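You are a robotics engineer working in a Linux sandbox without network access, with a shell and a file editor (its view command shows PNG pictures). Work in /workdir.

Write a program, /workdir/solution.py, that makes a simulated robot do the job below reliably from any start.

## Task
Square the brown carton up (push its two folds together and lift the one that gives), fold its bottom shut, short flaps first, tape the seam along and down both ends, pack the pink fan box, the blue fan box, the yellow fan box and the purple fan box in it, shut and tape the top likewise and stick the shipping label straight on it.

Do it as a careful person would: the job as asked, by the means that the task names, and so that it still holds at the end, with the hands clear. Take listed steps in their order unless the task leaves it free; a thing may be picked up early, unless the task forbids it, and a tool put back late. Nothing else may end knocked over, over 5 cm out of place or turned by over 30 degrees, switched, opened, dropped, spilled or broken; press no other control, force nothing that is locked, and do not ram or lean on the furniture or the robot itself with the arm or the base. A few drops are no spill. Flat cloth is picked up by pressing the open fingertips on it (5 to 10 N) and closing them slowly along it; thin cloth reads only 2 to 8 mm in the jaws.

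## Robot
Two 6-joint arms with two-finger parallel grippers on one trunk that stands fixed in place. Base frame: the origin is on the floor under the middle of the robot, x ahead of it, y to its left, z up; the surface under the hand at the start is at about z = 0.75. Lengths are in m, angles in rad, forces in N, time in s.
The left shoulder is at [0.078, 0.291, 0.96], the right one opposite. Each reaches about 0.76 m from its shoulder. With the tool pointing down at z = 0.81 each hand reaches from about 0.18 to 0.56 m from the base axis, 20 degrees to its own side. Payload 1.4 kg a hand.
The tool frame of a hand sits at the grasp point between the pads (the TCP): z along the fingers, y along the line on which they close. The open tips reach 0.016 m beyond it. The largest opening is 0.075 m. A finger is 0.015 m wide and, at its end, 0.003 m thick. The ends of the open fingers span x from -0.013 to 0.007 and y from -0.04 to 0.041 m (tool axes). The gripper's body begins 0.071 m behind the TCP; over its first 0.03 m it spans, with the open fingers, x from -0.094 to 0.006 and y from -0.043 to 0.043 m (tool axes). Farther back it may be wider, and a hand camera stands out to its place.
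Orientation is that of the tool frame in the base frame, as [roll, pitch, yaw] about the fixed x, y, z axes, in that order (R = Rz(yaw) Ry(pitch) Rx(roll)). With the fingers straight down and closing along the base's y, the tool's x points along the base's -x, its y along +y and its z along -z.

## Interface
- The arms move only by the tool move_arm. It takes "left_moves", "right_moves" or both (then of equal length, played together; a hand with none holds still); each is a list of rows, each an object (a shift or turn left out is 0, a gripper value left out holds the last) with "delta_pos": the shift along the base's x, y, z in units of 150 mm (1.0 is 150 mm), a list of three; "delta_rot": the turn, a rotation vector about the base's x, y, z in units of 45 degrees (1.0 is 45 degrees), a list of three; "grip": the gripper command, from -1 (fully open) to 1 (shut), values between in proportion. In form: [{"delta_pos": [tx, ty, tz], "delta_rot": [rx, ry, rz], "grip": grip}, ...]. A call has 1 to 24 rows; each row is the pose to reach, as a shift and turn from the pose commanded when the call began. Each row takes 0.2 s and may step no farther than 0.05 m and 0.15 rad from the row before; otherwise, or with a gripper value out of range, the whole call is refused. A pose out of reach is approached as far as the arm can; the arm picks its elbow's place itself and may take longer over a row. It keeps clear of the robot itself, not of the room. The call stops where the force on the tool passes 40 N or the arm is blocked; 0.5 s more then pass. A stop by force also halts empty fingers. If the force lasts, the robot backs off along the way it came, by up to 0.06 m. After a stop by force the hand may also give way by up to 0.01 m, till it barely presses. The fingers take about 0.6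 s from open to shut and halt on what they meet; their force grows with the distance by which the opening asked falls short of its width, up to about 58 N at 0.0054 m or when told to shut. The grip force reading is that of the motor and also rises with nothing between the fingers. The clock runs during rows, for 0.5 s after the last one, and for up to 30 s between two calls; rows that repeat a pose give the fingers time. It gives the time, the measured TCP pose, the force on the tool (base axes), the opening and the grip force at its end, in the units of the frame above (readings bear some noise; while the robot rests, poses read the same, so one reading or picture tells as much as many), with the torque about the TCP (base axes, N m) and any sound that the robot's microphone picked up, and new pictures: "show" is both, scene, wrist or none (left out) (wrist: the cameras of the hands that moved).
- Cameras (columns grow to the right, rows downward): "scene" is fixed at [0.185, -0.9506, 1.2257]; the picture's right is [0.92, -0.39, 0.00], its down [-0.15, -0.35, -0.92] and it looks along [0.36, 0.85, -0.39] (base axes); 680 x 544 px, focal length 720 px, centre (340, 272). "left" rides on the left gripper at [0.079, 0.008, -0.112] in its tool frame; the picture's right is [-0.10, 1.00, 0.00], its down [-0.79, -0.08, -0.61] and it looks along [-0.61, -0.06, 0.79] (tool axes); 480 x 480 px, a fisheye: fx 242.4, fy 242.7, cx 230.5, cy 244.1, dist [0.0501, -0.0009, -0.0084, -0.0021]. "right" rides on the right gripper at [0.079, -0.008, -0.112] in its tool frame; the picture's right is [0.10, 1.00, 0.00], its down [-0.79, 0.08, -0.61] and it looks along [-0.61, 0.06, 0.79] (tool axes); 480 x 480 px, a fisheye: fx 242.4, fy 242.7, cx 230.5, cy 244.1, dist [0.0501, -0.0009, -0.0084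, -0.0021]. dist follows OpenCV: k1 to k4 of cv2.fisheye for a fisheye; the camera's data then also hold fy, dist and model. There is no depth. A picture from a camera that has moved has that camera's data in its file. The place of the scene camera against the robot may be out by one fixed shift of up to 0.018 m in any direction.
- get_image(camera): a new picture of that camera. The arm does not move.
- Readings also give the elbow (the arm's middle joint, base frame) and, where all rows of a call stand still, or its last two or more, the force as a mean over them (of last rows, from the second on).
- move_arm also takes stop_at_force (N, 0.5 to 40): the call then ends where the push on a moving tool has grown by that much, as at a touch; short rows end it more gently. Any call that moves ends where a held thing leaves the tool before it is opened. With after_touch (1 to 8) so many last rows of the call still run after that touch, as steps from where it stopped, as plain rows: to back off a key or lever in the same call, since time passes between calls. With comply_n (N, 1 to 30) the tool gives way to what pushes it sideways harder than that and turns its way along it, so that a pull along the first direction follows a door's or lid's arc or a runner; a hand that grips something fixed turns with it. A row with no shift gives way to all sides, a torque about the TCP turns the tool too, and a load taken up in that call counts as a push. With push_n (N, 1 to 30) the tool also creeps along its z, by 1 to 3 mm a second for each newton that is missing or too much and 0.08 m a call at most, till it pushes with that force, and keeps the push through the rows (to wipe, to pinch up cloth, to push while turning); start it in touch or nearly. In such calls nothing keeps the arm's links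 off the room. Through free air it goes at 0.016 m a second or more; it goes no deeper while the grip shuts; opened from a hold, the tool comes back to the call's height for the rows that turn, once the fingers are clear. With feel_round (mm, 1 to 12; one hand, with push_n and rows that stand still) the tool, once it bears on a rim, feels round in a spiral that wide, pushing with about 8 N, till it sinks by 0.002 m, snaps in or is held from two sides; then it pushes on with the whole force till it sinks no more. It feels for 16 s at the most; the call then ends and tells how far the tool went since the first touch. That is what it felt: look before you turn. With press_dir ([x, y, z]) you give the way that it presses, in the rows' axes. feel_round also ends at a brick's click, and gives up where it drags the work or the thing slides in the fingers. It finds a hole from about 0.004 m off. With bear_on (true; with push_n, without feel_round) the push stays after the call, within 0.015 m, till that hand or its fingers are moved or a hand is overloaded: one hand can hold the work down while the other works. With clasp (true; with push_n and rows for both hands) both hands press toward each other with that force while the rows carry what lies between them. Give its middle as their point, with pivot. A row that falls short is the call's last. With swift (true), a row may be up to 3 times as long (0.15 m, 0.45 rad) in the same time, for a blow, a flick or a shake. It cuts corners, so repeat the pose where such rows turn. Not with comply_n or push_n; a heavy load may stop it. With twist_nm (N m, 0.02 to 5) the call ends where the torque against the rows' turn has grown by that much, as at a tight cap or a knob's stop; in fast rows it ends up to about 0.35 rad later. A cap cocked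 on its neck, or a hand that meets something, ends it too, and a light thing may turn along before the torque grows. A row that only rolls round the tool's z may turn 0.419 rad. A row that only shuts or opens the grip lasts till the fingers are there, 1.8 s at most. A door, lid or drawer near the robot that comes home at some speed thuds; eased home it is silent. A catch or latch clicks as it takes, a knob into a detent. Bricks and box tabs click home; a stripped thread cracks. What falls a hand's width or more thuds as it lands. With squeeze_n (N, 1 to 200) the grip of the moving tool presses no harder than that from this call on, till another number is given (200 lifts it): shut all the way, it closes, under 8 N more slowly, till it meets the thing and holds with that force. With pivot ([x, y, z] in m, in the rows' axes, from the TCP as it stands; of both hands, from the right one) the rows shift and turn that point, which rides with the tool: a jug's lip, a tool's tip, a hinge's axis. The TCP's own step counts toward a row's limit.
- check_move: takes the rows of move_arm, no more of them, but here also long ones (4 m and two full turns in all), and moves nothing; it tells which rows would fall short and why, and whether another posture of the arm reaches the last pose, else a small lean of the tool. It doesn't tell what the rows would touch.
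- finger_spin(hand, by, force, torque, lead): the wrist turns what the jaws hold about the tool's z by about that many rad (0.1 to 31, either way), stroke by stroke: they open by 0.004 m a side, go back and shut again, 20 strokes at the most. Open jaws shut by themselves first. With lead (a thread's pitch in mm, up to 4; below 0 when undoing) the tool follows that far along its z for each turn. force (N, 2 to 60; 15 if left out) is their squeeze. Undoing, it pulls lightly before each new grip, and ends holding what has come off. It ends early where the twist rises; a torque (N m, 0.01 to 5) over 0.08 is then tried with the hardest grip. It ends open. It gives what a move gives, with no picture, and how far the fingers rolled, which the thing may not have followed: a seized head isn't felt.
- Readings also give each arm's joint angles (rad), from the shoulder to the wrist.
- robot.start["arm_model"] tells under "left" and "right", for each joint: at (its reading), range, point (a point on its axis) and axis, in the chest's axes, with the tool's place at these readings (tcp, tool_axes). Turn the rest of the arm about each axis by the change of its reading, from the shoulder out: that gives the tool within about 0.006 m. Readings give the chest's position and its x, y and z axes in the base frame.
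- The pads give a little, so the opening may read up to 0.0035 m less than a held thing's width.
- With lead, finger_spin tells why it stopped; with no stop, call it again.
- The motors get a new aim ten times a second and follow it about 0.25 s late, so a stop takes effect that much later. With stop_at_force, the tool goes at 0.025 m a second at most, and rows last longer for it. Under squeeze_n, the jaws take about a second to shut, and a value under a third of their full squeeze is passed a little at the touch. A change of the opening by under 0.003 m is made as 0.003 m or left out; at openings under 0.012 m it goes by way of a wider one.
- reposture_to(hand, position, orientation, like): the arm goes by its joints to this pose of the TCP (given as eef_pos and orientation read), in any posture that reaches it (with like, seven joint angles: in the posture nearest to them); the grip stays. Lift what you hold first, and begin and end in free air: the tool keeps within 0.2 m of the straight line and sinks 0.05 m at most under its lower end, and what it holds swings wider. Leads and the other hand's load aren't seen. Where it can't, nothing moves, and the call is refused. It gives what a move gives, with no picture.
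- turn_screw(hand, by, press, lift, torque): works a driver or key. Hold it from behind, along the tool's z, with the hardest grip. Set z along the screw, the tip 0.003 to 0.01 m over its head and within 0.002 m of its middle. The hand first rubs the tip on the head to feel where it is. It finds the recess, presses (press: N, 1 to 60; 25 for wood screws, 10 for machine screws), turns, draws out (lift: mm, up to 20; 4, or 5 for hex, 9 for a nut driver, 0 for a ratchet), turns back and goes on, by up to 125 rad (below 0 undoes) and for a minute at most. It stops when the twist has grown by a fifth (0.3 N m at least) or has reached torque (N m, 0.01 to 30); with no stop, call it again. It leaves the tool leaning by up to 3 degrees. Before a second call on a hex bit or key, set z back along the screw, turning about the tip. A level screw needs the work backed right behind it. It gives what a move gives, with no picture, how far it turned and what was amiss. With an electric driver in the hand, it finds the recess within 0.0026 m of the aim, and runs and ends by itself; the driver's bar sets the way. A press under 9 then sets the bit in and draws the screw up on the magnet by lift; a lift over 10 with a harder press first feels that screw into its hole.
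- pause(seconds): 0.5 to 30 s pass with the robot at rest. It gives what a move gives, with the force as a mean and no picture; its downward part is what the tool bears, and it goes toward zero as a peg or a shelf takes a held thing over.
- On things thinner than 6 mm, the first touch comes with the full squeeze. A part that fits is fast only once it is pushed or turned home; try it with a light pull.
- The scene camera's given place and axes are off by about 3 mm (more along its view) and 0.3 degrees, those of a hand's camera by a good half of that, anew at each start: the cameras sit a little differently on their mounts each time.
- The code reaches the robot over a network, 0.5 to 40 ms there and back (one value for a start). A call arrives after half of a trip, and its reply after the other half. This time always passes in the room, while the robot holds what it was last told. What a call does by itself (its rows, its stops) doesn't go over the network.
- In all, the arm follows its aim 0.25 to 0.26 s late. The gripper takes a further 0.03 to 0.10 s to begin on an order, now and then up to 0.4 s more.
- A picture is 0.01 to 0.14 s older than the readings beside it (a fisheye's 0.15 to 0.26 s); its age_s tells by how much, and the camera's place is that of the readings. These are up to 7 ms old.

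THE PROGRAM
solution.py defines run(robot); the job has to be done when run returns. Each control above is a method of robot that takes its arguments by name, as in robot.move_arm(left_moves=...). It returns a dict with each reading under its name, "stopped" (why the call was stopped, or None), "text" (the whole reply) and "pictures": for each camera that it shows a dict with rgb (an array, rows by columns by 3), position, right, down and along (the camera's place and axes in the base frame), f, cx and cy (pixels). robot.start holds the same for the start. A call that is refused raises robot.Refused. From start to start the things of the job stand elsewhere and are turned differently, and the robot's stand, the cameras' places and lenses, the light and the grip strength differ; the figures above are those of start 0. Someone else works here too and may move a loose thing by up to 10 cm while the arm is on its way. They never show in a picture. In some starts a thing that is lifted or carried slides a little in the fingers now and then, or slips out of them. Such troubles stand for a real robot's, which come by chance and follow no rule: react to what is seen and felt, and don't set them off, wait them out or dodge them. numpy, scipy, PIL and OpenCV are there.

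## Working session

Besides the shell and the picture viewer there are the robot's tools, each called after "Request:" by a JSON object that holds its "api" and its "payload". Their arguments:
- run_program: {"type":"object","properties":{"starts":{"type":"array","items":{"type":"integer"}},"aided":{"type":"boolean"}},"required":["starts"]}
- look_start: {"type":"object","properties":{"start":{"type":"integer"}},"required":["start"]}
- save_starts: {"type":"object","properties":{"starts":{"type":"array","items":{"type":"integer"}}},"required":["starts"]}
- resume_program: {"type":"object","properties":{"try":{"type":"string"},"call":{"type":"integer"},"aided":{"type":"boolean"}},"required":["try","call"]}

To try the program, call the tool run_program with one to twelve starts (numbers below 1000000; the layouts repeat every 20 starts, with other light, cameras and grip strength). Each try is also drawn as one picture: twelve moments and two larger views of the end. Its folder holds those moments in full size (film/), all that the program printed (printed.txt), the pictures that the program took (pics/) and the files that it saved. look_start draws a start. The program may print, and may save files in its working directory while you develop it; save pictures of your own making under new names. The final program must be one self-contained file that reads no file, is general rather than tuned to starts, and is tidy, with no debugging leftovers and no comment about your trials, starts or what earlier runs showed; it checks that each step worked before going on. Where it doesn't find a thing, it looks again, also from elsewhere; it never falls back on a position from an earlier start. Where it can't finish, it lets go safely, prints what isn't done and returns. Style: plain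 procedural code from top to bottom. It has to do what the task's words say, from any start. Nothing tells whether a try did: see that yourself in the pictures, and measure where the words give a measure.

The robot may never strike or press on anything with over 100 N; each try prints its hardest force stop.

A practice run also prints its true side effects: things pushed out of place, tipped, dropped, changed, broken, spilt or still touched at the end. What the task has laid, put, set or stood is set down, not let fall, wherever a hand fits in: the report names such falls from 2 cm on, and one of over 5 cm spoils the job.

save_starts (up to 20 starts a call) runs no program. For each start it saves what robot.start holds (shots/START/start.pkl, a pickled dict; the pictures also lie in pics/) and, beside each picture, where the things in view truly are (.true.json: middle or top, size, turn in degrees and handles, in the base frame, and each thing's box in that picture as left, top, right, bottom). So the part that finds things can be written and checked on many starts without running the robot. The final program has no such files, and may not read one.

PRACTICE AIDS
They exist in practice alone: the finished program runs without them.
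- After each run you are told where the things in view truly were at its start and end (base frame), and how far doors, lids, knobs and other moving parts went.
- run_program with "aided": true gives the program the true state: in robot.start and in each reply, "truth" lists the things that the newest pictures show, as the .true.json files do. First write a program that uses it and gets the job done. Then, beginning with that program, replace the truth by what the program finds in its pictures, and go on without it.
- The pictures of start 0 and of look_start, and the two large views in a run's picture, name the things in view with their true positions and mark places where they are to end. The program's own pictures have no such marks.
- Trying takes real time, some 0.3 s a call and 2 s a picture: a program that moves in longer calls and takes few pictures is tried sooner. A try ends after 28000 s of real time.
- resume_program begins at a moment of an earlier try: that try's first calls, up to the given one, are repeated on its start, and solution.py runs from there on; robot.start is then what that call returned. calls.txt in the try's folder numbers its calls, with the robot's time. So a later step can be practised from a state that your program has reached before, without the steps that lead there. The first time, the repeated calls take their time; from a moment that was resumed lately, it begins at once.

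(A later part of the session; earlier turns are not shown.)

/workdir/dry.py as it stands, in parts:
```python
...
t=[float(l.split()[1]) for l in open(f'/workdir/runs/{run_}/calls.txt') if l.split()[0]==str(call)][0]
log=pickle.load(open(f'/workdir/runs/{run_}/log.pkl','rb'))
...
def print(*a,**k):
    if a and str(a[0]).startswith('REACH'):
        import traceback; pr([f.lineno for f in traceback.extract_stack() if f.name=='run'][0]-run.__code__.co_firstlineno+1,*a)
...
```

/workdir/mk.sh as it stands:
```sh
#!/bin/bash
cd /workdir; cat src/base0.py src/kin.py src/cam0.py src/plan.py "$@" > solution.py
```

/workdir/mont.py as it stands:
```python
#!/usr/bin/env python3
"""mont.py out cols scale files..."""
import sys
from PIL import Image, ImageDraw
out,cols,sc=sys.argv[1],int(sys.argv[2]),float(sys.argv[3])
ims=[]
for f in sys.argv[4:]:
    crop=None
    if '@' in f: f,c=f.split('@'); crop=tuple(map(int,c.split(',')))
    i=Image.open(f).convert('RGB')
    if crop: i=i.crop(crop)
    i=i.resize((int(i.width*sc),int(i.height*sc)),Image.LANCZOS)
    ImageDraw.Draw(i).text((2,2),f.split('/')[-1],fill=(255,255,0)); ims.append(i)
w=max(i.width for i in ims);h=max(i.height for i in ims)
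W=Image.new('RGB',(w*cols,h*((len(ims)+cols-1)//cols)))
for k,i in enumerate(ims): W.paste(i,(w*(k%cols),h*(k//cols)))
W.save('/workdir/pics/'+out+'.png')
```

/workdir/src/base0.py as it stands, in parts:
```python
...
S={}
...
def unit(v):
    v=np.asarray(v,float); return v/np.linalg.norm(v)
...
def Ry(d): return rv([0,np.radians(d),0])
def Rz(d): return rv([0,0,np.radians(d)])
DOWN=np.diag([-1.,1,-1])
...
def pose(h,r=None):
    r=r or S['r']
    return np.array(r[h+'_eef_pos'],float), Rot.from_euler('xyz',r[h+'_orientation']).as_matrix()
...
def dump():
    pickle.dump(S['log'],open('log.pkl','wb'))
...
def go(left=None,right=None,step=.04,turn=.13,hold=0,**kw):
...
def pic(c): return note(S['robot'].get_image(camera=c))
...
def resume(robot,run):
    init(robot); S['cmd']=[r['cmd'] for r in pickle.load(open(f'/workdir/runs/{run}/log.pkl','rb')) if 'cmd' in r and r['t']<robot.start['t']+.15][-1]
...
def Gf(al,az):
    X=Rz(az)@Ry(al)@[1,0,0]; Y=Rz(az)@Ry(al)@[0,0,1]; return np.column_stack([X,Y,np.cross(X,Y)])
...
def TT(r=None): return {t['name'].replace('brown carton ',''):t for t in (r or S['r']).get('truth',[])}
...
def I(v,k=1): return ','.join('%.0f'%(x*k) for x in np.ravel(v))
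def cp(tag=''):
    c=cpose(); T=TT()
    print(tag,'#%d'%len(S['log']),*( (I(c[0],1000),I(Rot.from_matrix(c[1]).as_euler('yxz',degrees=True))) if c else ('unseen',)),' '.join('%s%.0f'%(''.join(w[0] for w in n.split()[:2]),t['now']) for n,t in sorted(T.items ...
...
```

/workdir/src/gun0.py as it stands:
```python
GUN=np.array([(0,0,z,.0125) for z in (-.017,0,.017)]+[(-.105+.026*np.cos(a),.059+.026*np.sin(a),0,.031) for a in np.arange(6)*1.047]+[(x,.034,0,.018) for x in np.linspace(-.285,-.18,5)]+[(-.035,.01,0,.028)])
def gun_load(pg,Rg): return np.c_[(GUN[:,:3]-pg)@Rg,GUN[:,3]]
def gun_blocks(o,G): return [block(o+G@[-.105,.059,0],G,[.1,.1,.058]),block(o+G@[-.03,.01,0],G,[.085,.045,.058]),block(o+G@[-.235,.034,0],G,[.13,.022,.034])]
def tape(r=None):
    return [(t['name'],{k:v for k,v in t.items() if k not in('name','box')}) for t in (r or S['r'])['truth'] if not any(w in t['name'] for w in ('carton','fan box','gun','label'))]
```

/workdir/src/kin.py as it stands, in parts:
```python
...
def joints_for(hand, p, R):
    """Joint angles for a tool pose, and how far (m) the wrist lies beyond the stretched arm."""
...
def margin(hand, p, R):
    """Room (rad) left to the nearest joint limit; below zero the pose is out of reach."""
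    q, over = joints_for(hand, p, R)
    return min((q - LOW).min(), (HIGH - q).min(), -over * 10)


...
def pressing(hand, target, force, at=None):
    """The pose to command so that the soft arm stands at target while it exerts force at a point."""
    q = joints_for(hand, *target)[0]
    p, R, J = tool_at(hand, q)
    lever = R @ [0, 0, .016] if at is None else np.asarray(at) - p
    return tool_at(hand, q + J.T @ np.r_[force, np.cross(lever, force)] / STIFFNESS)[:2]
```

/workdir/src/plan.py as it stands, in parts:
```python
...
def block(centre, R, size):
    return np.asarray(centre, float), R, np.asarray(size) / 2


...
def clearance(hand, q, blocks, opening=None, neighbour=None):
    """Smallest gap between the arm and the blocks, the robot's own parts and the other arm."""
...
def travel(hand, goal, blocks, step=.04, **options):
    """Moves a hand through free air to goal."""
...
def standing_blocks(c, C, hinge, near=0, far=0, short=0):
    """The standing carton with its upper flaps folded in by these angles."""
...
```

View /workdir/pics/a.png

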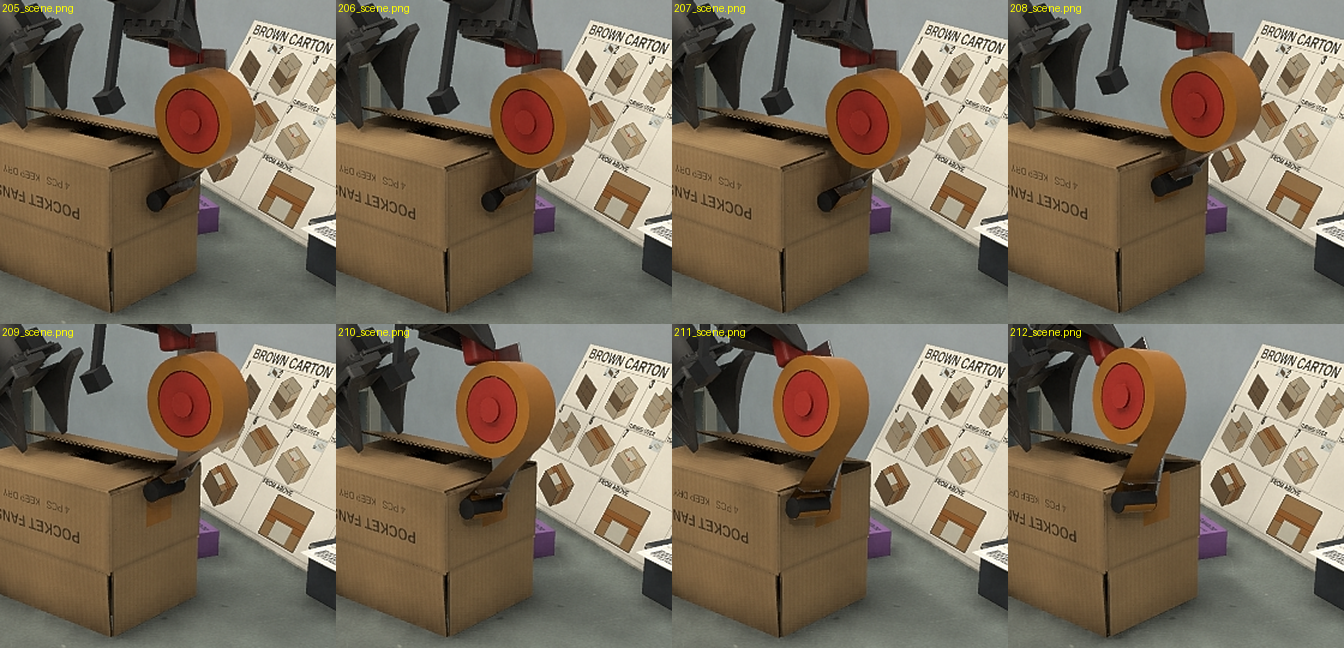

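View /workdir/runs/026_start7/film.png

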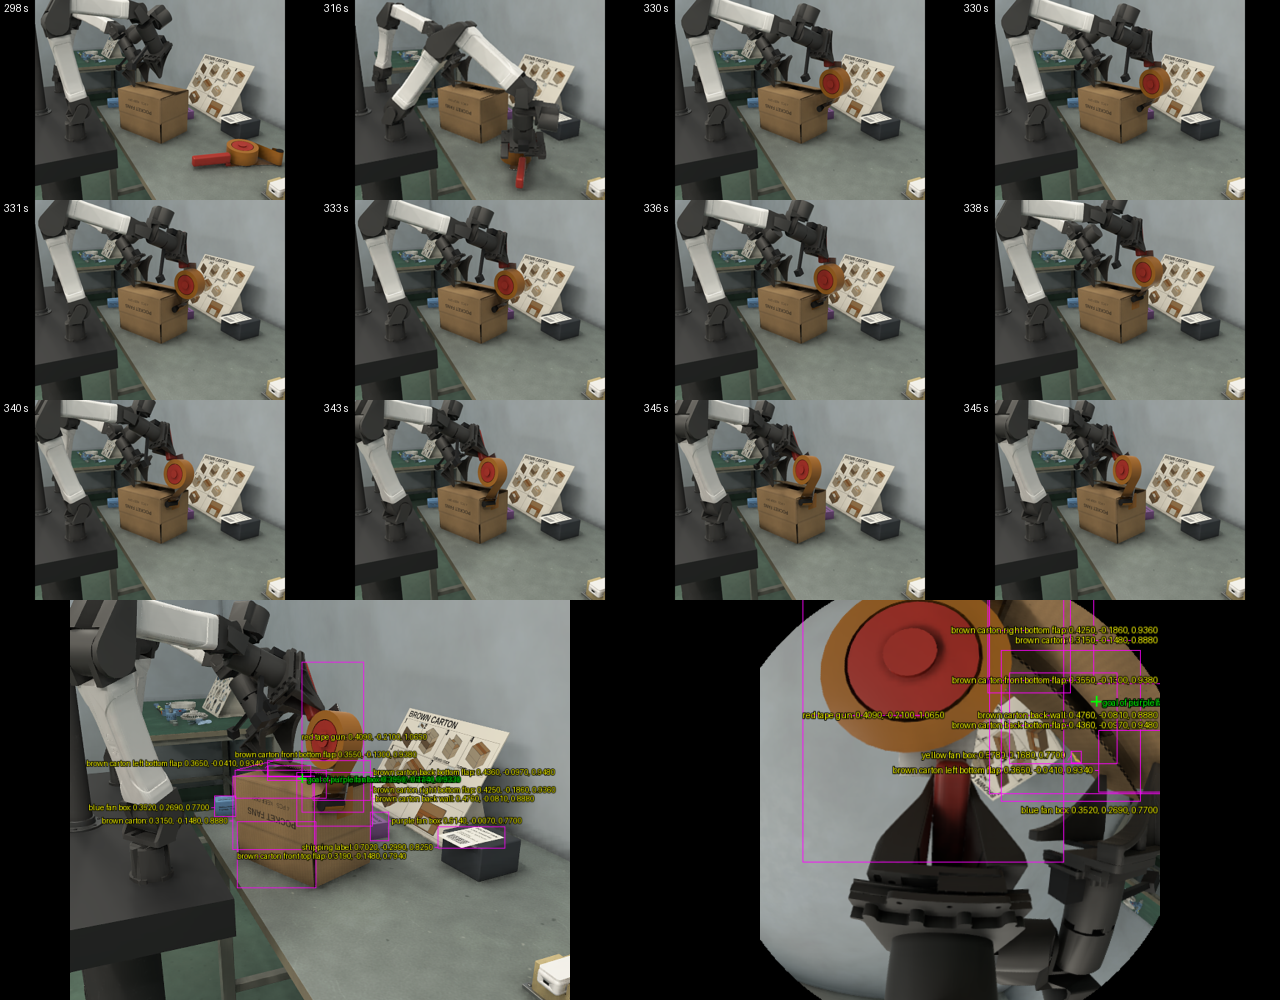

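```bash
cd /workdir && tail -13 runs/026_start7/calls.txt | tr '\n' ';' && cat > exp/e16.py <<'EOF'
def run(robot):
    resume(robot,'026_start7')
    c,C=np.array([.403,-.116,0]),Rz(26)
    pg=np.array([-.185,.034,-.005]); Rg=Ry(-20)@Rz(180)@DOWN
    yaw=np.degrees(np.arctan2(C[1,0],C[0,0]))
    def carry(y,z,al,f=[0,0,0]):
        o=c+C@[0,y,z]; G=Gf(al,yaw-90)
        return pressing('right',pressing('right',(o+G@pg,G@Rg),[0,0,4.3],o+G@[-.12,.05,0]),C@np.array(f,float),o)
    def rep(tag):
        p,R=pose('right'); G=R@Rg.T; X=C.T@G[:,0]
        cp(tag); print('   roller',I(C.T@(p-G@pg-c),1000),'al %.0f'%np.degrees(np.arctan2(-X[2],-X[1])),'F',(C.T@S['r']['right_force']).round(1),tape())
    go(right=carry(-.137,.98,80,[0,0,1]),step=.005,show='both'); rep('above')
    go(right=carry(-.11,.98,75,[0,1,1]),step=.005,show='both'); rep('over')
    go(right=carry(-.11,.951,70,[0,1,-6]),step=.005,show='both'); rep('down')
    go(right=carry(-.07,.951,65,[0,2,-7]),step=.005,show='both'); rep('top')
    go(right=carry(-.04,.951,65,[0,2,-7]),step=.005,show='both'); rep('top')
    pic('left')
    dump()
EOF
./mk.sh src/gun0.py exp/e16.py; python3 dry.py 026_start7 169
```

```text
161 330.2 s move_arm;162 330.3 s get_image;163 330.3 s get_image;164 330.3 s get_image;165 331.5 s move_arm;166 332.8 s move_arm;167 334.1 s move_arm;168 335.8 s move_arm;169 337.8 s move_arm;170 340.1 s move_arm;171 342.9 s move_arm;172 345.2 s move_arm;173 345.3 s get_image;dry ok
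```

Request:
{"api": "resume_program", "payload": {"try": "026_start7", "call": 169, "aided": true}}

```text
start 7: the program ran to its end; ended at 354 s after 6 calls; force stops 0; side effects: ec carton front bottom is still touched; ec gun is still touched; picture: runs/027_start7/film.png
truly, at the start (base frame, m): brown carton middle [0.376, -0.057, 0.752], turned -81.0 degrees; pink fan box middle [0.393, 0.149, 0.77], turned 171.0 degrees; brown carton inside top [0.332, -0.064, 0.838], turned -81.0 degrees; blue fan box middle [0.352, 0.269, 0.77], turned 172.0 degrees; yellow fan box middle [0.578, 0.168, 0.77], turned -1.0 degrees; purple fan box middle [0.614, -0.007, 0.77], turned -91.0 degrees; shipping label middle [0.702, -0.299, 0.825], turned -86.0 degrees; brown carton front bottom flap middle [0.283, -0.071, 0.752], turned to 0.0 degrees (shut 90.0, open 0.0); brown carton left bottom flap middle [0.281, -0.036, 0.759], turned to 0.0 degrees (shut 90.0, open 0.0); brown carton left wall middle [0.37, -0.022, 0.759], turned to 2.0 degrees (shut 90.0, open 0.0); brown carton back bottom flap middle [0.309, -0.239, 0.762], turned to 0.0 degrees (shut 90.0, open 0.0); brown carton back wall middle [0.402, -0.225, 0.762], turned to 178.0 degrees (shut 90.0, open 0.0); brown carton left top flap middle [0.459, -0.009, 0.759], turned to 0.0 degrees (shut 90.0, open 0.0); brown carton front top flap middle [0.468, -0.043, 0.752], turned to 0.0 degrees (shut 90.0, open 0.0); brown carton right bottom flap middle [0.318, -0.273, 0.755], turned to -0.0 degrees (shut 90.0, open 0.0); brown carton right wall middle [0.407, -0.26, 0.755], turned to 2.0 degrees (shut 90.0, open 0.0)
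truly, at the end (base frame, m): brown carton middle [0.326, -0.152, 0.886], turned -64.0 degrees; brown carton inside top [0.404, -0.114, 0.931], turned -64.0 degrees; blue fan box middle [0.352, 0.269, 0.77], turned 172.0 degrees; yellow fan box middle [0.578, 0.168, 0.77], turned -1.0 degrees; purple fan box middle [0.614, -0.007, 0.77], turned -91.0 degrees; shipping label middle [0.702, -0.299, 0.825], turned -86.0 degrees; brown carton left bottom flap middle [0.369, -0.046, 0.933], turned to 90.0 degrees (shut 90.0, open 0.0); red tape gun middle [0.412, -0.135, 1.1], turned -60.0 degrees; brown carton left wall middle [0.351, -0.006, 0.886], turned to 88.3 degrees (shut 90.0, open 0.0); brown carton front bottom flap middle [0.365, -0.133, 0.937], turned to 90.3 degrees (shut 90.0, open 0.0); brown carton back bottom flap middle [0.445, -0.099, 0.937], turned to 90.2 degrees (shut 90.0, open 0.0); brown carton back wall middle [0.484, -0.08, 0.886], turned to 91.7 degrees (shut 90.0, open 0.0); brown carton right bottom flap middle [0.441, -0.186, 0.933], turned to 90.0 degrees (shut 90.0, open 0.0); brown carton left top flap middle [0.351, -0.006, 0.796], turned to 0.2 degrees (shut 90.0, open 0.0); brown carton front top flap middle [0.329, -0.151, 0.793], turned to 3.9 degrees (shut 90.0, open 0.0); brown carton back top flap middle [0.484, -0.08, 0.793], turned to -0.2 degrees (shut 90.0, open 0.0)
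truly, parts that move: brown carton front bottom flap turns from 90 (shut) to 0 (open) degrees: 0 at the start, 0 to 90.3 on the way, 90.3 at the end; brown carton left bottom flap turns from 90 (shut) to 0 (open) degrees: 0 at the start, 0 to 90 on the way, 90 at the end; brown carton left wall turns from 90 (shut) to 0 (open) degrees: 2 at the start, 2 to 88.3 on the way, 88.3 at the end; brown carton back bottom flap turns from 90 (shut) to 0 (open) degrees: 0 at the start, 0 to 90.3 on the way, 90.2 at the end; brown carton back wall turns from 90 (shut) to 0 (open) degrees: 178 at the start, 91.7 to 178 on the way, 91.7 at the end; brown carton left top flap turns from 90 (shut) to 0 (open) degrees: 0 at the start, 0 to 0.2 on the way, 0.2 at the end; brown carton front top flap turns from 90 (shut) to 0 (open) degrees: 0 at the start, 0 to 4.9 on the way, 3.9 at the end; brown carton right bottom flap turns from 90 (shut) to 0 (open) degrees: -0 at the start, -0 to 90 on the way, 90 at the end
above #1 unseen bb76 fb90 ft4 lb90 lw88 rb90 F 1,1,15 -1,-0,-6 
   roller 5,-136,987 al 80 F [-1.  -0.1 -5.9] []
over #2 unseen bb76 fb90 ft4 lb90 lw88 rb90 F 1,2,14 -1,-1,-6 
   roller 8,-100,988 al 76 F [-1.6 -0.3 -5.7] []
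down #3 unseen bb90 fb90 ft4 lb90 lw88 rb90 F 1,1,13 -0,0,4 
   roller -2,-96,950 al 73 F [-0.   0.1  4.2] []
top #4 unseen bb90 fb90 ft4 lb90 lw88 rb90 F 0,2,14 0,0,3 
   roller 1,-58,949 al 67 F [ 0.4 -0.1  2.7] []
top #5 unseen bb90 fb90 ft4 lb90 lw88 rb90 F -0,1,14 0,-0,3 
   roller 2,-30,950 al 67 F [-0.2 -0.4  3.2] []
```

```bash
cd /workdir && cat > last.py <<'EOF'
#!/usr/bin/env python3
"""last.py run cam n cols scale [crop]"""
import glob,subprocess,sys
run,cam,n,cols,sc=sys.argv[1:6]; crop='@'+sys.argv[6] if len(sys.argv)>6 else ''
f=sorted(glob.glob(f'/workdir/runs/{run}*/pics/*{cam}.png'),key=lambda x:int(x.split('/')[-1].split('_')[0]))
f=f[-int(n):] if ':' not in n else f[slice(*[int(x) if x else None for x in n.split(':')])]
subprocess.run(['/workdir/mont.py','a',cols,sc]+[x+crop for x in f])
EOF
chmod +x last.py; ./last.py 027 scene 5 3 1.5 230,130,510,380
```

```text
(no output)
```

View /workdir/pics/a.png

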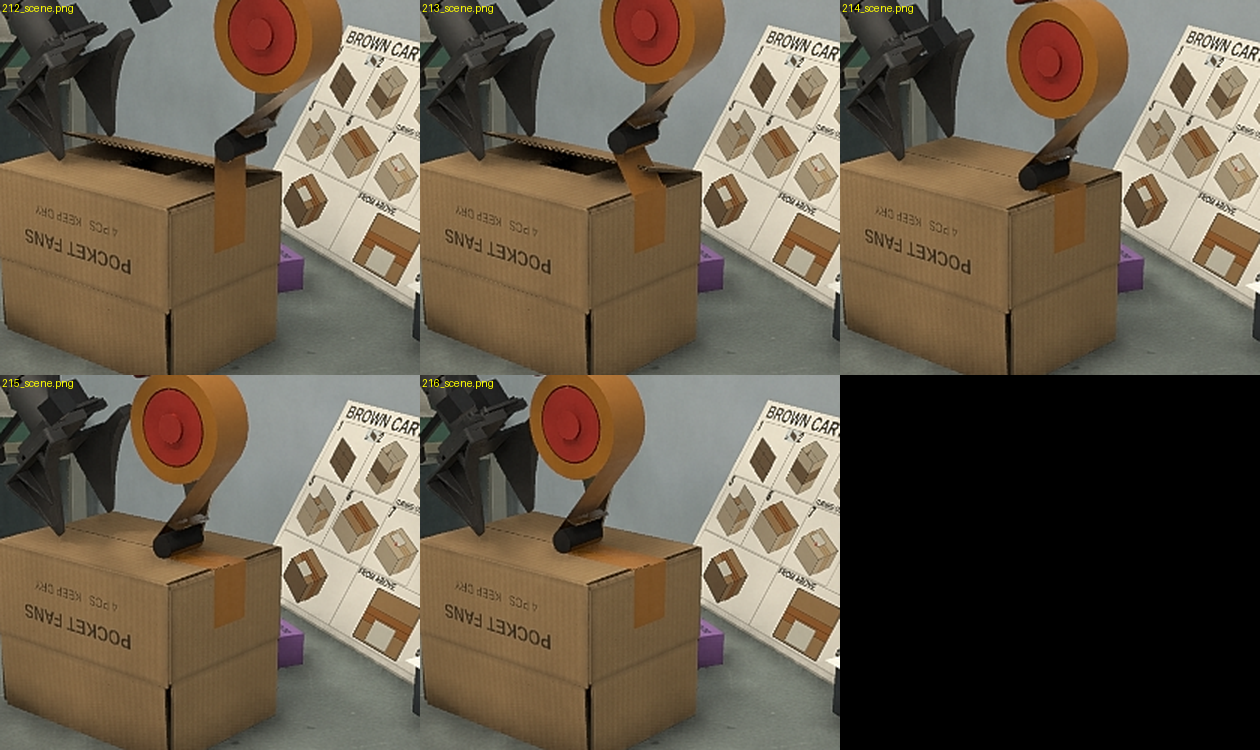

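```bash
cd /workdir
tail -7 runs/027_start7/calls.txt | tr '\n' ';' && cat > exp/e17.py <<'EOF'
def run(robot):
    resume(robot,'027_start7')
    c,C=np.array([.403,-.116,0]),Rz(26)
    pg=np.array([-.185,.034,-.005]); Rg=Ry(-20)@Rz(180)@DOWN
    S['load']['right']=gun_load(pg,Rg)
    yaw=np.degrees(np.arctan2(C[1,0],C[0,0]))
    def carry(y,z,al,f=[0,0,0]):
        o=c+C@[0,y,z]; G=Gf(al,yaw-90)
        return pressing('right',pressing('right',(o+G@pg,G@Rg),[0,0,4.3],o+G@[-.12,.05,0]),C@np.array(f,float),o)
    def rep(tag):
        p,R=pose('right'); G=R@Rg.T; X=C.T@G[:,0]
        cp(tag); print('   roller',I(C.T@(p-G@pg-c),1000),'al %.0f'%np.degrees(np.arctan2(-X[2],-X[1])),'F',(C.T@S['r']['right_force']).round(1),tape()); pic('left')
    p,R=pose('left')
    go(left=(p,R)); go(left=(p+C@[0,.04,.03],R))
    travel('left',(c+C@[0.03,.33,.90],C@Rz(-90)@Ry(-75)@DOWN),standing_blocks(c,C,.937,90,90,90),show='both'); rep('left away')
    go(right=carry(.10,.951,55,[0,1,-7]),step=.01,show='both'); rep('top')
    go(right=[carry(.105,.951,55,[0,1,-1]),carry(.15,.951,50,[0,1,0])],step=.01,show='both'); rep('beyond')
    go(right=[carry(.145,.89,35,[0,0,-1])],step=.01,show='both'); rep('down')
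    go(right=[carry(.125,.89,35,[0,0,-1])],step=.01,show='both'); rep('in')
    for al in (50,65,80,95):
        go(right=[carry(.135,.89,al,[0,0,0])],step=.01,show='both'); rep('tilt')
    go(right=[carry(.19,.89,85,[0,0,0])],step=.01,show='both'); rep('away')
    dump()
EOF
./mk.sh src/gun0.py exp/e17.py; python3 dry.py 027_start7 174
```

```text
169 337.8 s move_arm;170 341.8 s move_arm;171 344.3 s move_arm;172 348.9 s move_arm;173 352.0 s move_arm;174 353.9 s move_arm;175 354.0 s get_image;dry ok
```

Request:
{"api": "resume_program", "payload": {"try": "027_start7", "call": 174, "aided": true}}

```text
start 7: the program ran to its end; ended at 377 s after 22 calls; force stops 0; side effects: ec gun is still touched; picture: runs/028_start7/film.png
truly, at the start (base frame, m): brown carton middle [0.376, -0.057, 0.752], turned -81.0 degrees; pink fan box middle [0.393, 0.149, 0.77], turned 171.0 degrees; brown carton inside top [0.332, -0.064, 0.838], turned -81.0 degrees; blue fan box middle [0.352, 0.269, 0.77], turned 172.0 degrees; yellow fan box middle [0.578, 0.168, 0.77], turned -1.0 degrees; purple fan box middle [0.614, -0.007, 0.77], turned -91.0 degrees; shipping label middle [0.702, -0.299, 0.825], turned -86.0 degrees; brown carton front bottom flap middle [0.283, -0.071, 0.752], turned to 0.0 degrees (shut 90.0, open 0.0); brown carton left bottom flap middle [0.281, -0.036, 0.759], turned to 0.0 degrees (shut 90.0, open 0.0); brown carton left wall middle [0.37, -0.022, 0.759], turned to 2.0 degrees (shut 90.0, open 0.0); brown carton back bottom flap middle [0.309, -0.239, 0.762], turned to 0.0 degrees (shut 90.0, open 0.0); brown carton back wall middle [0.402, -0.225, 0.762], turned to 178.0 degrees (shut 90.0, open 0.0); brown carton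 left top flap middle [0.459, -0.009, 0.759], turned to 0.0 degrees (shut 90.0, open 0.0); brown carton front top flap middle [0.468, -0.043, 0.752], turned to 0.0 degrees (shut 90.0, open 0.0); brown carton right bottom flap middle [0.318, -0.273, 0.755], turned to -0.0 degrees (shut 90.0, open 0.0); brown carton right wall middle [0.407, -0.26, 0.755], turned to 2.0 degrees (shut 90.0, open 0.0)
truly, at the end (base frame, m): brown carton middle [0.334, -0.162, 0.886], turned -64.0 degrees; pink fan box middle [0.393, 0.15, 0.77], turned 172.0 degrees; brown carton inside top [0.412, -0.124, 0.931], turned -64.0 degrees; blue fan box middle [0.352, 0.269, 0.77], turned 172.0 degrees; yellow fan box middle [0.578, 0.168, 0.77], turned -1.0 degrees; purple fan box middle [0.614, -0.007, 0.77], turned -91.0 degrees; shipping label middle [0.702, -0.299, 0.825], turned -86.0 degrees; red tape gun middle [0.335, 0.021, 1.028], turned -50.0 degrees; brown carton left bottom flap middle [0.377, -0.056, 0.933], turned to 90.0 degrees (shut 90.0, open 0.0); brown carton left wall middle [0.359, -0.017, 0.886], turned to 88.3 degrees (shut 90.0, open 0.0); brown carton front bottom flap middle [0.373, -0.143, 0.937], turned to 90.3 degrees (shut 90.0, open 0.0); brown carton back bottom flap middle [0.453, -0.108, 0.937], turned to 90.1 degrees (shut 90.0, open 0.0); brown carton left top flap middle [0.359, -0.017, 0.797], turned to 0.2 degrees (shut 90.0, open 0.0); brown carton back wall middle [0.492, -0.089, 0.886], turned to 91.7 degrees (shut 90.0, open 0.0); brown carton right bottom flap middle [0.449, -0.196, 0.933], turned to 90.0 degrees (shut 90.0, open 0.0); brown carton front top flap middle [0.335, -0.162, 0.793], turned to 1.2 degrees (shut 90.0, open 0.0)
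truly, parts that move: brown carton front bottom flap turns from 90 (shut) to 0 (open) degrees: 0 at the start, 0 to 90.3 on the way, 90.3 at the end; brown carton left bottom flap turns from 90 (shut) to 0 (open) degrees: 0 at the start, 0 to 90 on the way, 90 at the end; brown carton left wall turns from 90 (shut) to 0 (open) degrees: 2 at the start, 2 to 88.3 on the way, 88.3 at the end; brown carton back bottom flap turns from 90 (shut) to 0 (open) degrees: 0 at the start, 0 to 90.3 on the way, 90.1 at the end; brown carton back wall turns from 90 (shut) to 0 (open) degrees: 178 at the start, 91.7 to 178 on the way, 91.7 at the end; brown carton left top flap turns from 90 (shut) to 0 (open) degrees: 0 at the start, 0 to 0.2 on the way, 0.2 at the end; brown carton front top flap turns from 90 (shut) to 0 (open) degrees: 0 at the start, 0 to 4.8 on the way, 1.2 at the end; brown carton right bottom flap turns from 90 (shut) to 0 (open) degrees: -0 at the start, -0 to 90 on the way, 90 at the end
left away #3 406,-116,886 90,0,26 bb90 fb90 lb90 lw88 rb90 F -0,-1,-0 -0,-1,3 
   roller 2,-28,950 al 67 F [-0.9 -1.   3.4] []
top #5 unseen bb90 fb90 lb90 lw88 rb90 F 1,-1,0 0,-2,3 
   roller 1,102,951 al 56 F [-0.6 -1.7  3.3] []
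beyond #7 unseen bb90 fb90 lw88 rb90 F 1,-0,0 -0,-1,-5 
   roller 4,164,949 al 53 F [-0.6 -1.  -5.1] []
down #9 unseen bb90 fb90 lb90 lw88 F -0,0,-1 0,1,-4 
   roller 1,148,886 al 36 F [ 0.4  0.7 -4.2] []
in #11 unseen bb90 fb90 lb90 lw88 rb90 F 0,-0,0 -1,3,-4 
   roller 1,133,882 al 36 F [ 0.4  2.8 -4.2] []
tilt #13 unseen bb90 fb90 lw88 rb90 F 1,-1,-1 0,1,-4 
   roller 2,137,891 al 50 F [ 0.7  1.2 -4.5] []
tilt #15 unseen bb90 fb90 lw88 rb90 F 1,-0,1 1,3,-2 
   roller 3,143,893 al 66 F [ 1.8  2.3 -2.3] []
tilt #17 413,-126,886 90,0,26 bb90 fb90 lw88 rb90 F -0,-1,-0 1,3,-2 
   roller 9,149,901 al 82 F [ 2.2  2.4 -2.3] []
tilt #19 413,-126,886 90,0,26 bb90 fb90 lw88 rb90 F 0,-1,0 1,2,0 
   roller 17,153,916 al 98 F [1.7 1.4 0.4] []
away #21 unseen bb90 fb90 lb90 lw88 rb90 F 0,0,-0 -1,-1,-5 
   roller -1,191,891 al 86 F [-1.3 -0.9 -5.1] []
```

```bash
cd /workdir && ./last.py 028 left 10 4 1.0 80,20,400,320; python3 - <<'EOF'
import pickle
for r in pickle.load(open('/workdir/runs/028_start7/log.pkl','rb')):
    print(r.get('sound'),end=' ')
EOF
```

```text
None None None None None None None None None None None None None None None None None None None None None None 
```

View /workdir/pics/a.png

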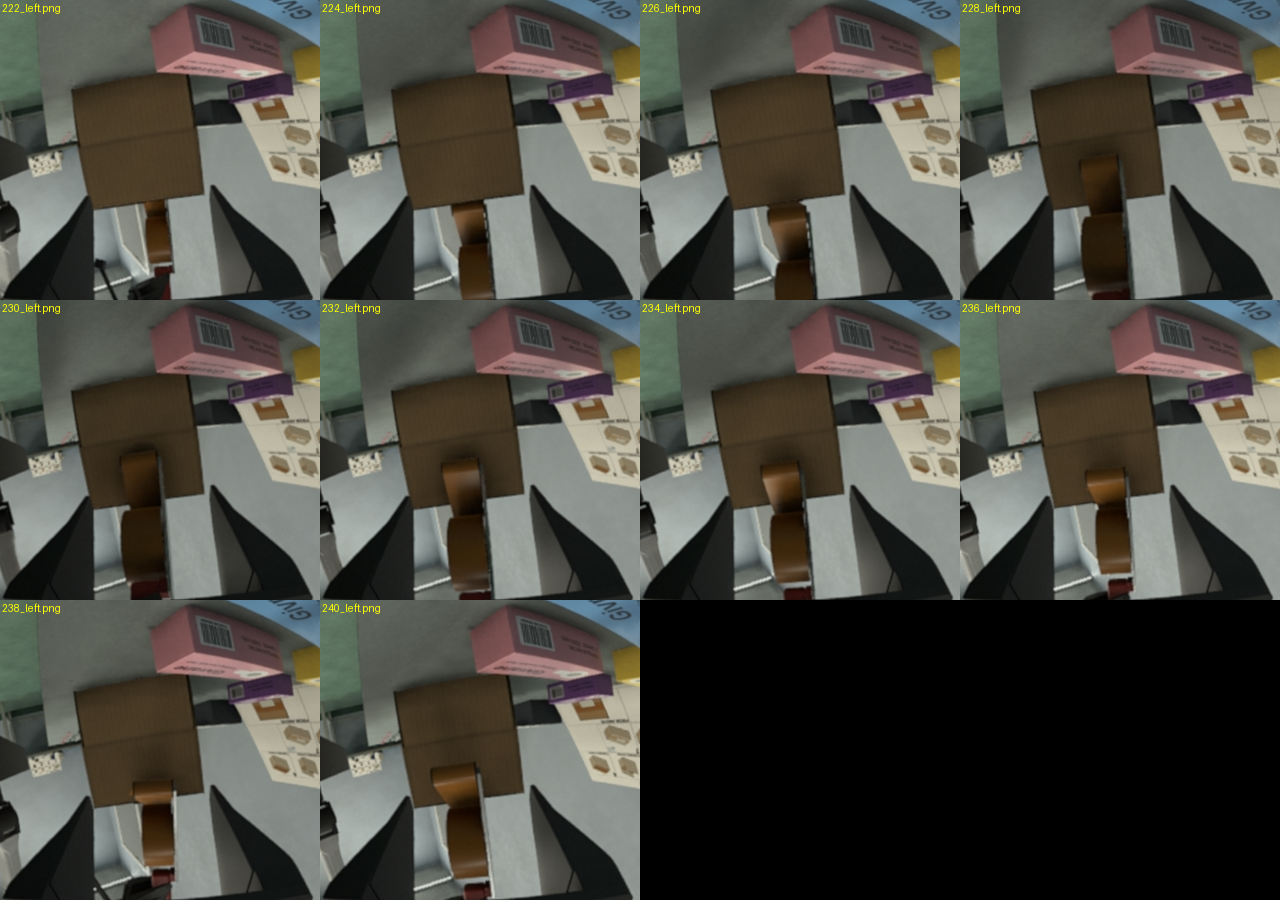

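```bash
cd /workdir && ./last.py 028 scene 8 4 1.6 150,150,350,330; cp pics/a.png pics/b.png; ./last.py 028 right 8 4 1.3 180,0,430,230; ./mont.py a 1 1 pics/b.png pics/a.png
```

```text
(no output)
```

View /workdir/pics/a.png

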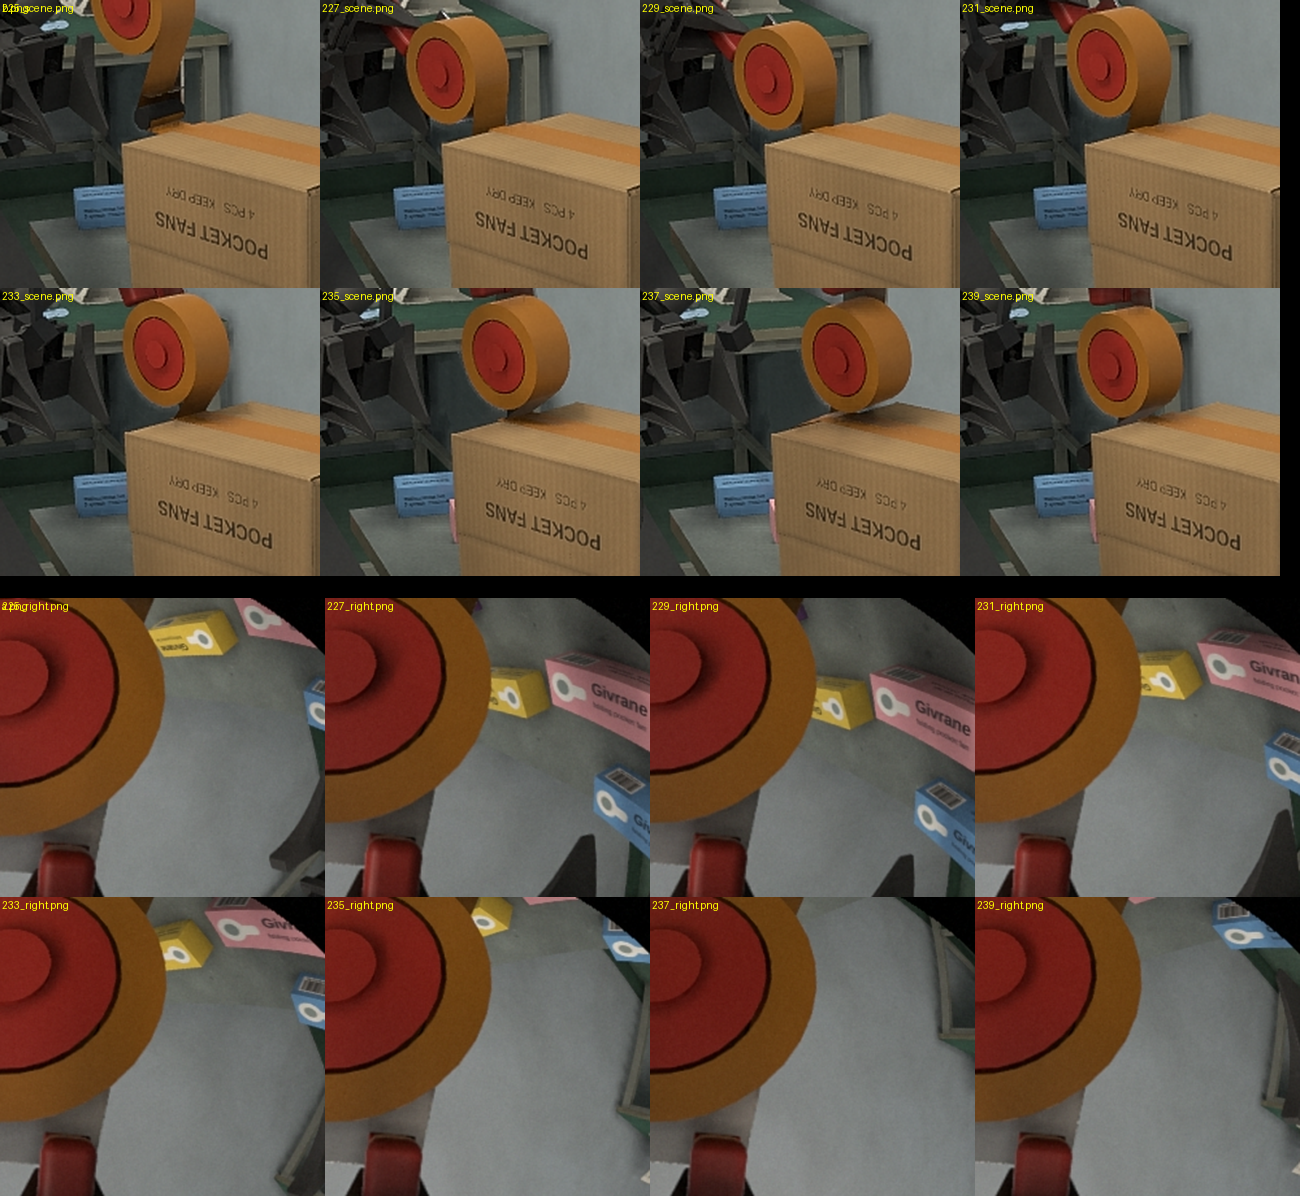

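```bash
cd /workdir && cat >> src/gun0.py <<'EOF'
CAM={'left':(np.array([.079,.008,-.112]),unit([-.61,-.06,.79])),'right':(np.array([.079,-.008,-.112]),unit([-.61,.06,.79]))}
def look_pose(hand,at,target,blocks,cone=35,n=3000):
    rng=np.random.default_rng(0); best=None; d=unit(np.array(target)-at)
    for R in Rot.random(n*8,random_state=0).as_matrix():
        if (R@unit([-.3,0,.95]))@d<np.cos(np.radians(cone)): continue
        p=at-R@CAM[hand][0]; m=margin(hand,p,R)
        if m<.1: continue
        g=clearance(hand,joints_for(hand,p,R)[0],blocks)[0]
        s=min(g,.08)*10+min(m,.3)
        if best is None or s>best[0]: best=(s,p,R,g,m)
    return best[1],best[2]
EOF
cat > exp/e17.py <<'EOF'
def run(robot):
    resume(robot,'027_start7')
    c,C=np.array([.405,-.116,0]),Rz(26)
    pg=np.array([-.185,.034,-.005]); Rg=Ry(-20)@Rz(180)@DOWN
    S['load']['right']=gun_load(pg,Rg)
    yaw=np.degrees(np.arctan2(C[1,0],C[0,0]))
    def carry(y,z,al,f=[0,0,0]):
        o=c+C@[0,y,z]; G=Gf(al,yaw-90)
        return pressing('right',pressing('right',(o+G@pg,G@Rg),[0,0,4.3],o+G@[-.12,.05,0]),C@np.array(f,float),o)
    def rep(tag):
        p,R=pose('right'); G=R@Rg.T; X=C.T@G[:,0]
        T=TT(); print(tag,'carton',I(C.T@(T['inside']['top']-c),1000) if 'inside' in T else '','roller',I(C.T@(p-G@pg-c),1000),'al %.0f'%np.degrees(np.arctan2(-X[2],-X[1])),'F',(C.T@S['r']['right_force']).round(1),tape(),S['r'].get('sound')); pic('left')
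    p,R=pose('left'); B=standing_blocks(c,C,.937,90,90,90)
    go(left=(p,R)); go(left=(p+C@[0,.04,.03],R))
    L=look_pose('left',c+C@[.13,.22,.92],c+C@[0,.13,.91],B+[block(c+C@[0,.24,1.05],C,[.08,.3,.4]),block([.5,.2,.77],np.eye(3),[.5,.5,.05])])
    travel('left',L,B+[block([.5,.2,.77],np.eye(3),[.5,.5,.05])],show='both',grip={'left':.95}); rep('left away')
    go(right=carry(.10,.951,55,[0,1,-7]),step=.01,show='both'); rep('top')
    go(right=[carry(.105,.951,55,[0,1,-1]),carry(.15,.951,50,[0,1,0])],step=.01,show='both'); rep('beyond')
    go(right=[carry(.145,.89,35,[0,0,-1])],step=.01,show='both'); rep('down')
    go(right=[carry(.125,.89,35,[0,0,-1])],step=.01,show='both'); rep('in')
    for al in (50,65,80):
        go(right=[carry(.135,.89,al,[0,0,0])],step=.01,show='both'); rep('tilt')
    go(right=[carry(.19,.89,80,[0,0,0])],step=.01,show='both'); rep('away')
    go(right=[carry(.19,.99,80,[0,0,0])],step=.01,show='both'); rep('away')
    dump()
EOF
./mk.sh src/gun0.py exp/e17.py; python3 dry.py 027_start7 174; python3 - <<'EOF'
import pickle
print([t for t in pickle.load(open('/workdir/runs/028_start7/log.pkl','rb'))[-2]['truth'] if 'inside' in t['name']])
EOF
```

```text
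dry ok
[{'name': 'brown carton inside', 'top': [0.412, -0.124, 0.931], 'size': [0.228, 0.158], 'yaw': -64.0}]
```

Request:
{"api": "resume_program", "payload": {"try": "027_start7", "call": 174, "aided": true}}

```text
start 7: the program ran to its end; ended at 384 s after 23 calls; force stops 0; side effects: ec gun is still touched; ec box pink is still touched; picture: runs/029_start7/film.png
truly, at the start (base frame, m): brown carton middle [0.376, -0.057, 0.752], turned -81.0 degrees; pink fan box middle [0.393, 0.149, 0.77], turned 171.0 degrees; brown carton inside top [0.332, -0.064, 0.838], turned -81.0 degrees; blue fan box middle [0.352, 0.269, 0.77], turned 172.0 degrees; yellow fan box middle [0.578, 0.168, 0.77], turned -1.0 degrees; purple fan box middle [0.614, -0.007, 0.77], turned -91.0 degrees; shipping label middle [0.702, -0.299, 0.825], turned -86.0 degrees; brown carton front bottom flap middle [0.283, -0.071, 0.752], turned to 0.0 degrees (shut 90.0, open 0.0); brown carton left bottom flap middle [0.281, -0.036, 0.759], turned to 0.0 degrees (shut 90.0, open 0.0); brown carton left wall middle [0.37, -0.022, 0.759], turned to 2.0 degrees (shut 90.0, open 0.0); brown carton back bottom flap middle [0.309, -0.239, 0.762], turned to 0.0 degrees (shut 90.0, open 0.0); brown carton back wall middle [0.402, -0.225, 0.762], turned to 178.0 degrees (shut 90.0, open 0.0); brown carton left top flap middle [0.459, -0.009, 0.759], turned to 0.0 degrees (shut 90.0, open 0.0); brown carton front top flap middle [0.468, -0.043, 0.752], turned to 0.0 degrees (shut 90.0, open 0.0); brown carton right bottom flap middle [0.318, -0.273, 0.755], turned to -0.0 degrees (shut 90.0, open 0.0); brown carton right wall middle [0.407, -0.26, 0.755], turned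 to 2.0 degrees (shut 90.0, open 0.0)
truly, at the end (base frame, m): brown carton middle [0.332, -0.157, 0.886], turned -64.0 degrees; pink fan box middle [0.391, 0.144, 0.77], turned 177.0 degrees; brown carton inside top [0.41, -0.118, 0.931], turned -64.0 degrees; blue fan box middle [0.351, 0.269, 0.77], turned 172.0 degrees; purple fan box middle [0.614, -0.007, 0.77], turned -91.0 degrees; shipping label middle [0.702, -0.299, 0.825], turned -86.0 degrees; red tape gun middle [0.331, 0.034, 1.137], turned -58.0 degrees; brown carton left top flap middle [0.357, -0.011, 0.797], turned to 0.2 degrees (shut 90.0, open 0.0); brown carton left wall middle [0.357, -0.011, 0.886], turned to 88.3 degrees (shut 90.0, open 0.0); brown carton left bottom flap middle [0.375, -0.05, 0.933], turned to 90.0 degrees (shut 90.0, open 0.0); brown carton back top flap middle [0.489, -0.084, 0.793], turned to 0.6 degrees (shut 90.0, open 0.0); brown carton back wall middle [0.49, -0.084, 0.886], turned to 91.7 degrees (shut 90.0, open 0.0); brown carton back bottom flap middle [0.451, -0.103, 0.937], turned to 90.1 degrees (shut 90.0, open 0.0); brown carton front top flap middle [0.333, -0.156, 0.793], turned to 1.3 degrees (shut 90.0, open 0.0); brown carton front bottom flap middle [0.37, -0.137, 0.937], turned to 90.3 degrees (shut 90.0, open 0.0); brown carton right bottom flap middle [0.447, -0.19, 0.933], turned to 90.0 degrees (shut 90.0, open 0.0)
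truly, parts that move: brown carton front bottom flap turns from 90 (shut) to 0 (open) degrees: 0 at the start, 0 to 90.3 on the way, 90.3 at the end; brown carton left bottom flap turns from 90 (shut) to 0 (open) degrees: 0 at the start, 0 to 90 on the way, 90 at the end; brown carton left wall turns from 90 (shut) to 0 (open) degrees: 2 at the start, 2 to 88.3 on the way, 88.3 at the end; brown carton back bottom flap turns from 90 (shut) to 0 (open) degrees: 0 at the start, 0 to 90.2 on the way, 90.1 at the end; brown carton back wall turns from 90 (shut) to 0 (open) degrees: 178 at the start, 91.7 to 178 on the way, 91.7 at the end; brown carton left top flap turns from 90 (shut) to 0 (open) degrees: 0 at the start, 0 to 0.2 on the way, 0.2 at the end; brown carton front top flap turns from 90 (shut) to 0 (open) degrees: 0 at the start, 0 to 3.9 on the way, 1.3 at the end; brown carton right bottom flap turns from 90 (shut) to 0 (open) degrees: -0 at the start, -0 to 90 on the way, 90 at the end
left away carton 0,3,931 roller 0,-27,950 al 67 F [0.1 0.  2.6] [] None
top carton 1,3,931 roller 1,103,952 al 56 F [-0.1  0.5  3.5] [] None
beyond carton 3,3,931 roller 4,163,949 al 52 F [-1.2 -2.5 -5.4] [] None
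down carton 3,3,931 roller 2,149,885 al 37 F [-0.4  1.2 -3.6] [] None
in carton 2,0,931 roller 1,131,882 al 36 F [ 0.8  1.8 -4.4] [] None
tilt carton 2,0,931 roller 1,138,891 al 50 F [ 0.3  1.2 -3.4] [] None
tilt carton 2,0,931 roller 1,141,890 al 66 F [-0.9  0.3 -5. ] [] None
tilt carton 4,-4,931 roller 8,148,901 al 82 F [ 0.1  2.2 -3.4] [] None
away carton 4,-4,931 roller 1,191,891 al 80 F [-1.5 -1.  -4.4] [] None
away carton 4,-4,931 roller 1,189,992 al 80 F [-2.  -1.9 -7. ] [] None
```

```bash
cd /workdir && ./last.py 029 left 9 3 1.1 60,40,420,340
```

```text
(no output)
```

View /workdir/pics/a.png

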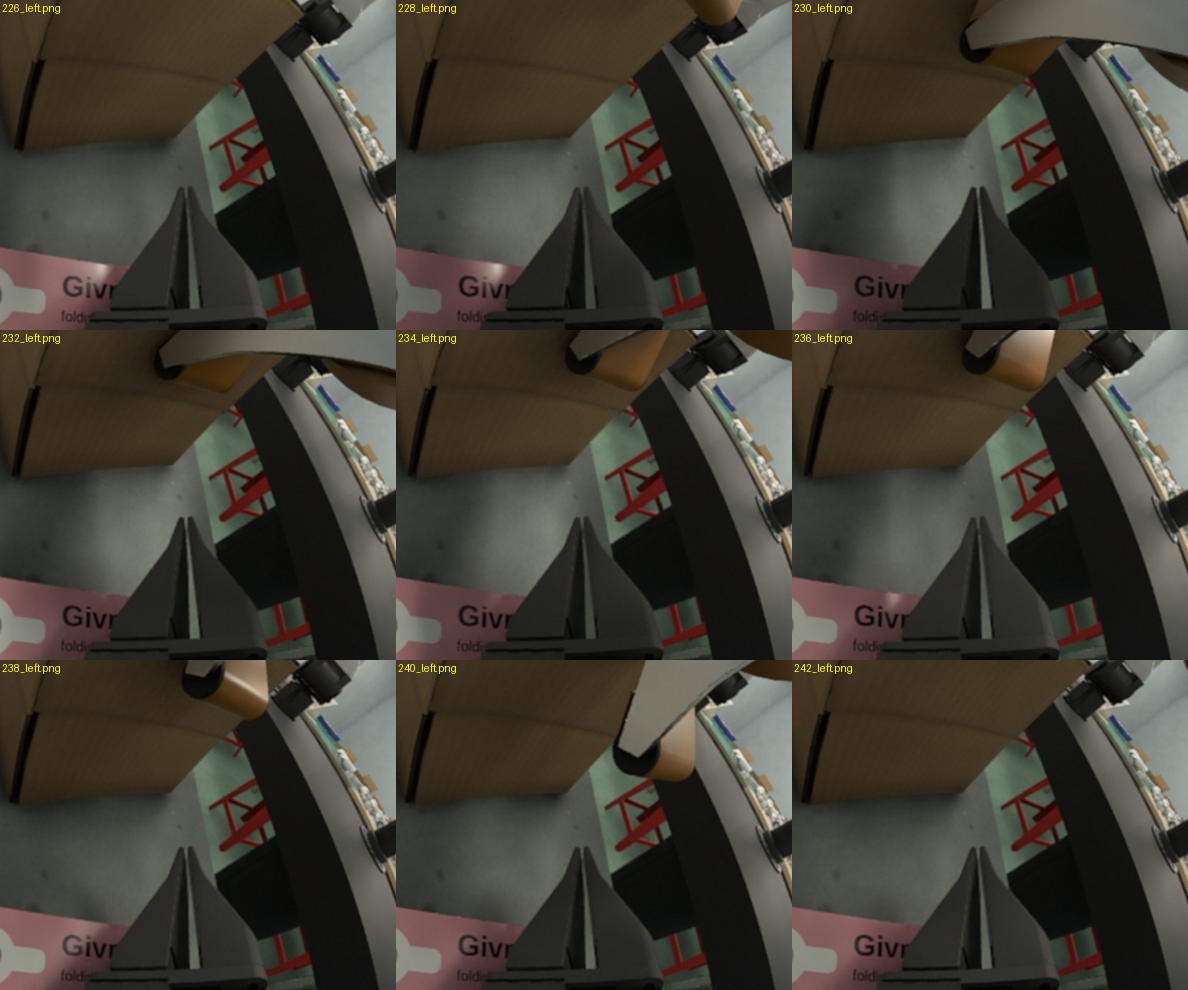

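```bash
cd /workdir && ./last.py 029 left 8 4 1.5 130,0,350,170; cp pics/a.png pics/b.png;  ./last.py 029 scene 2 2 2 150,150,400,330; ./mont.py a 1 1 pics/b.png pics/a.png
```

```text
(no output)
```

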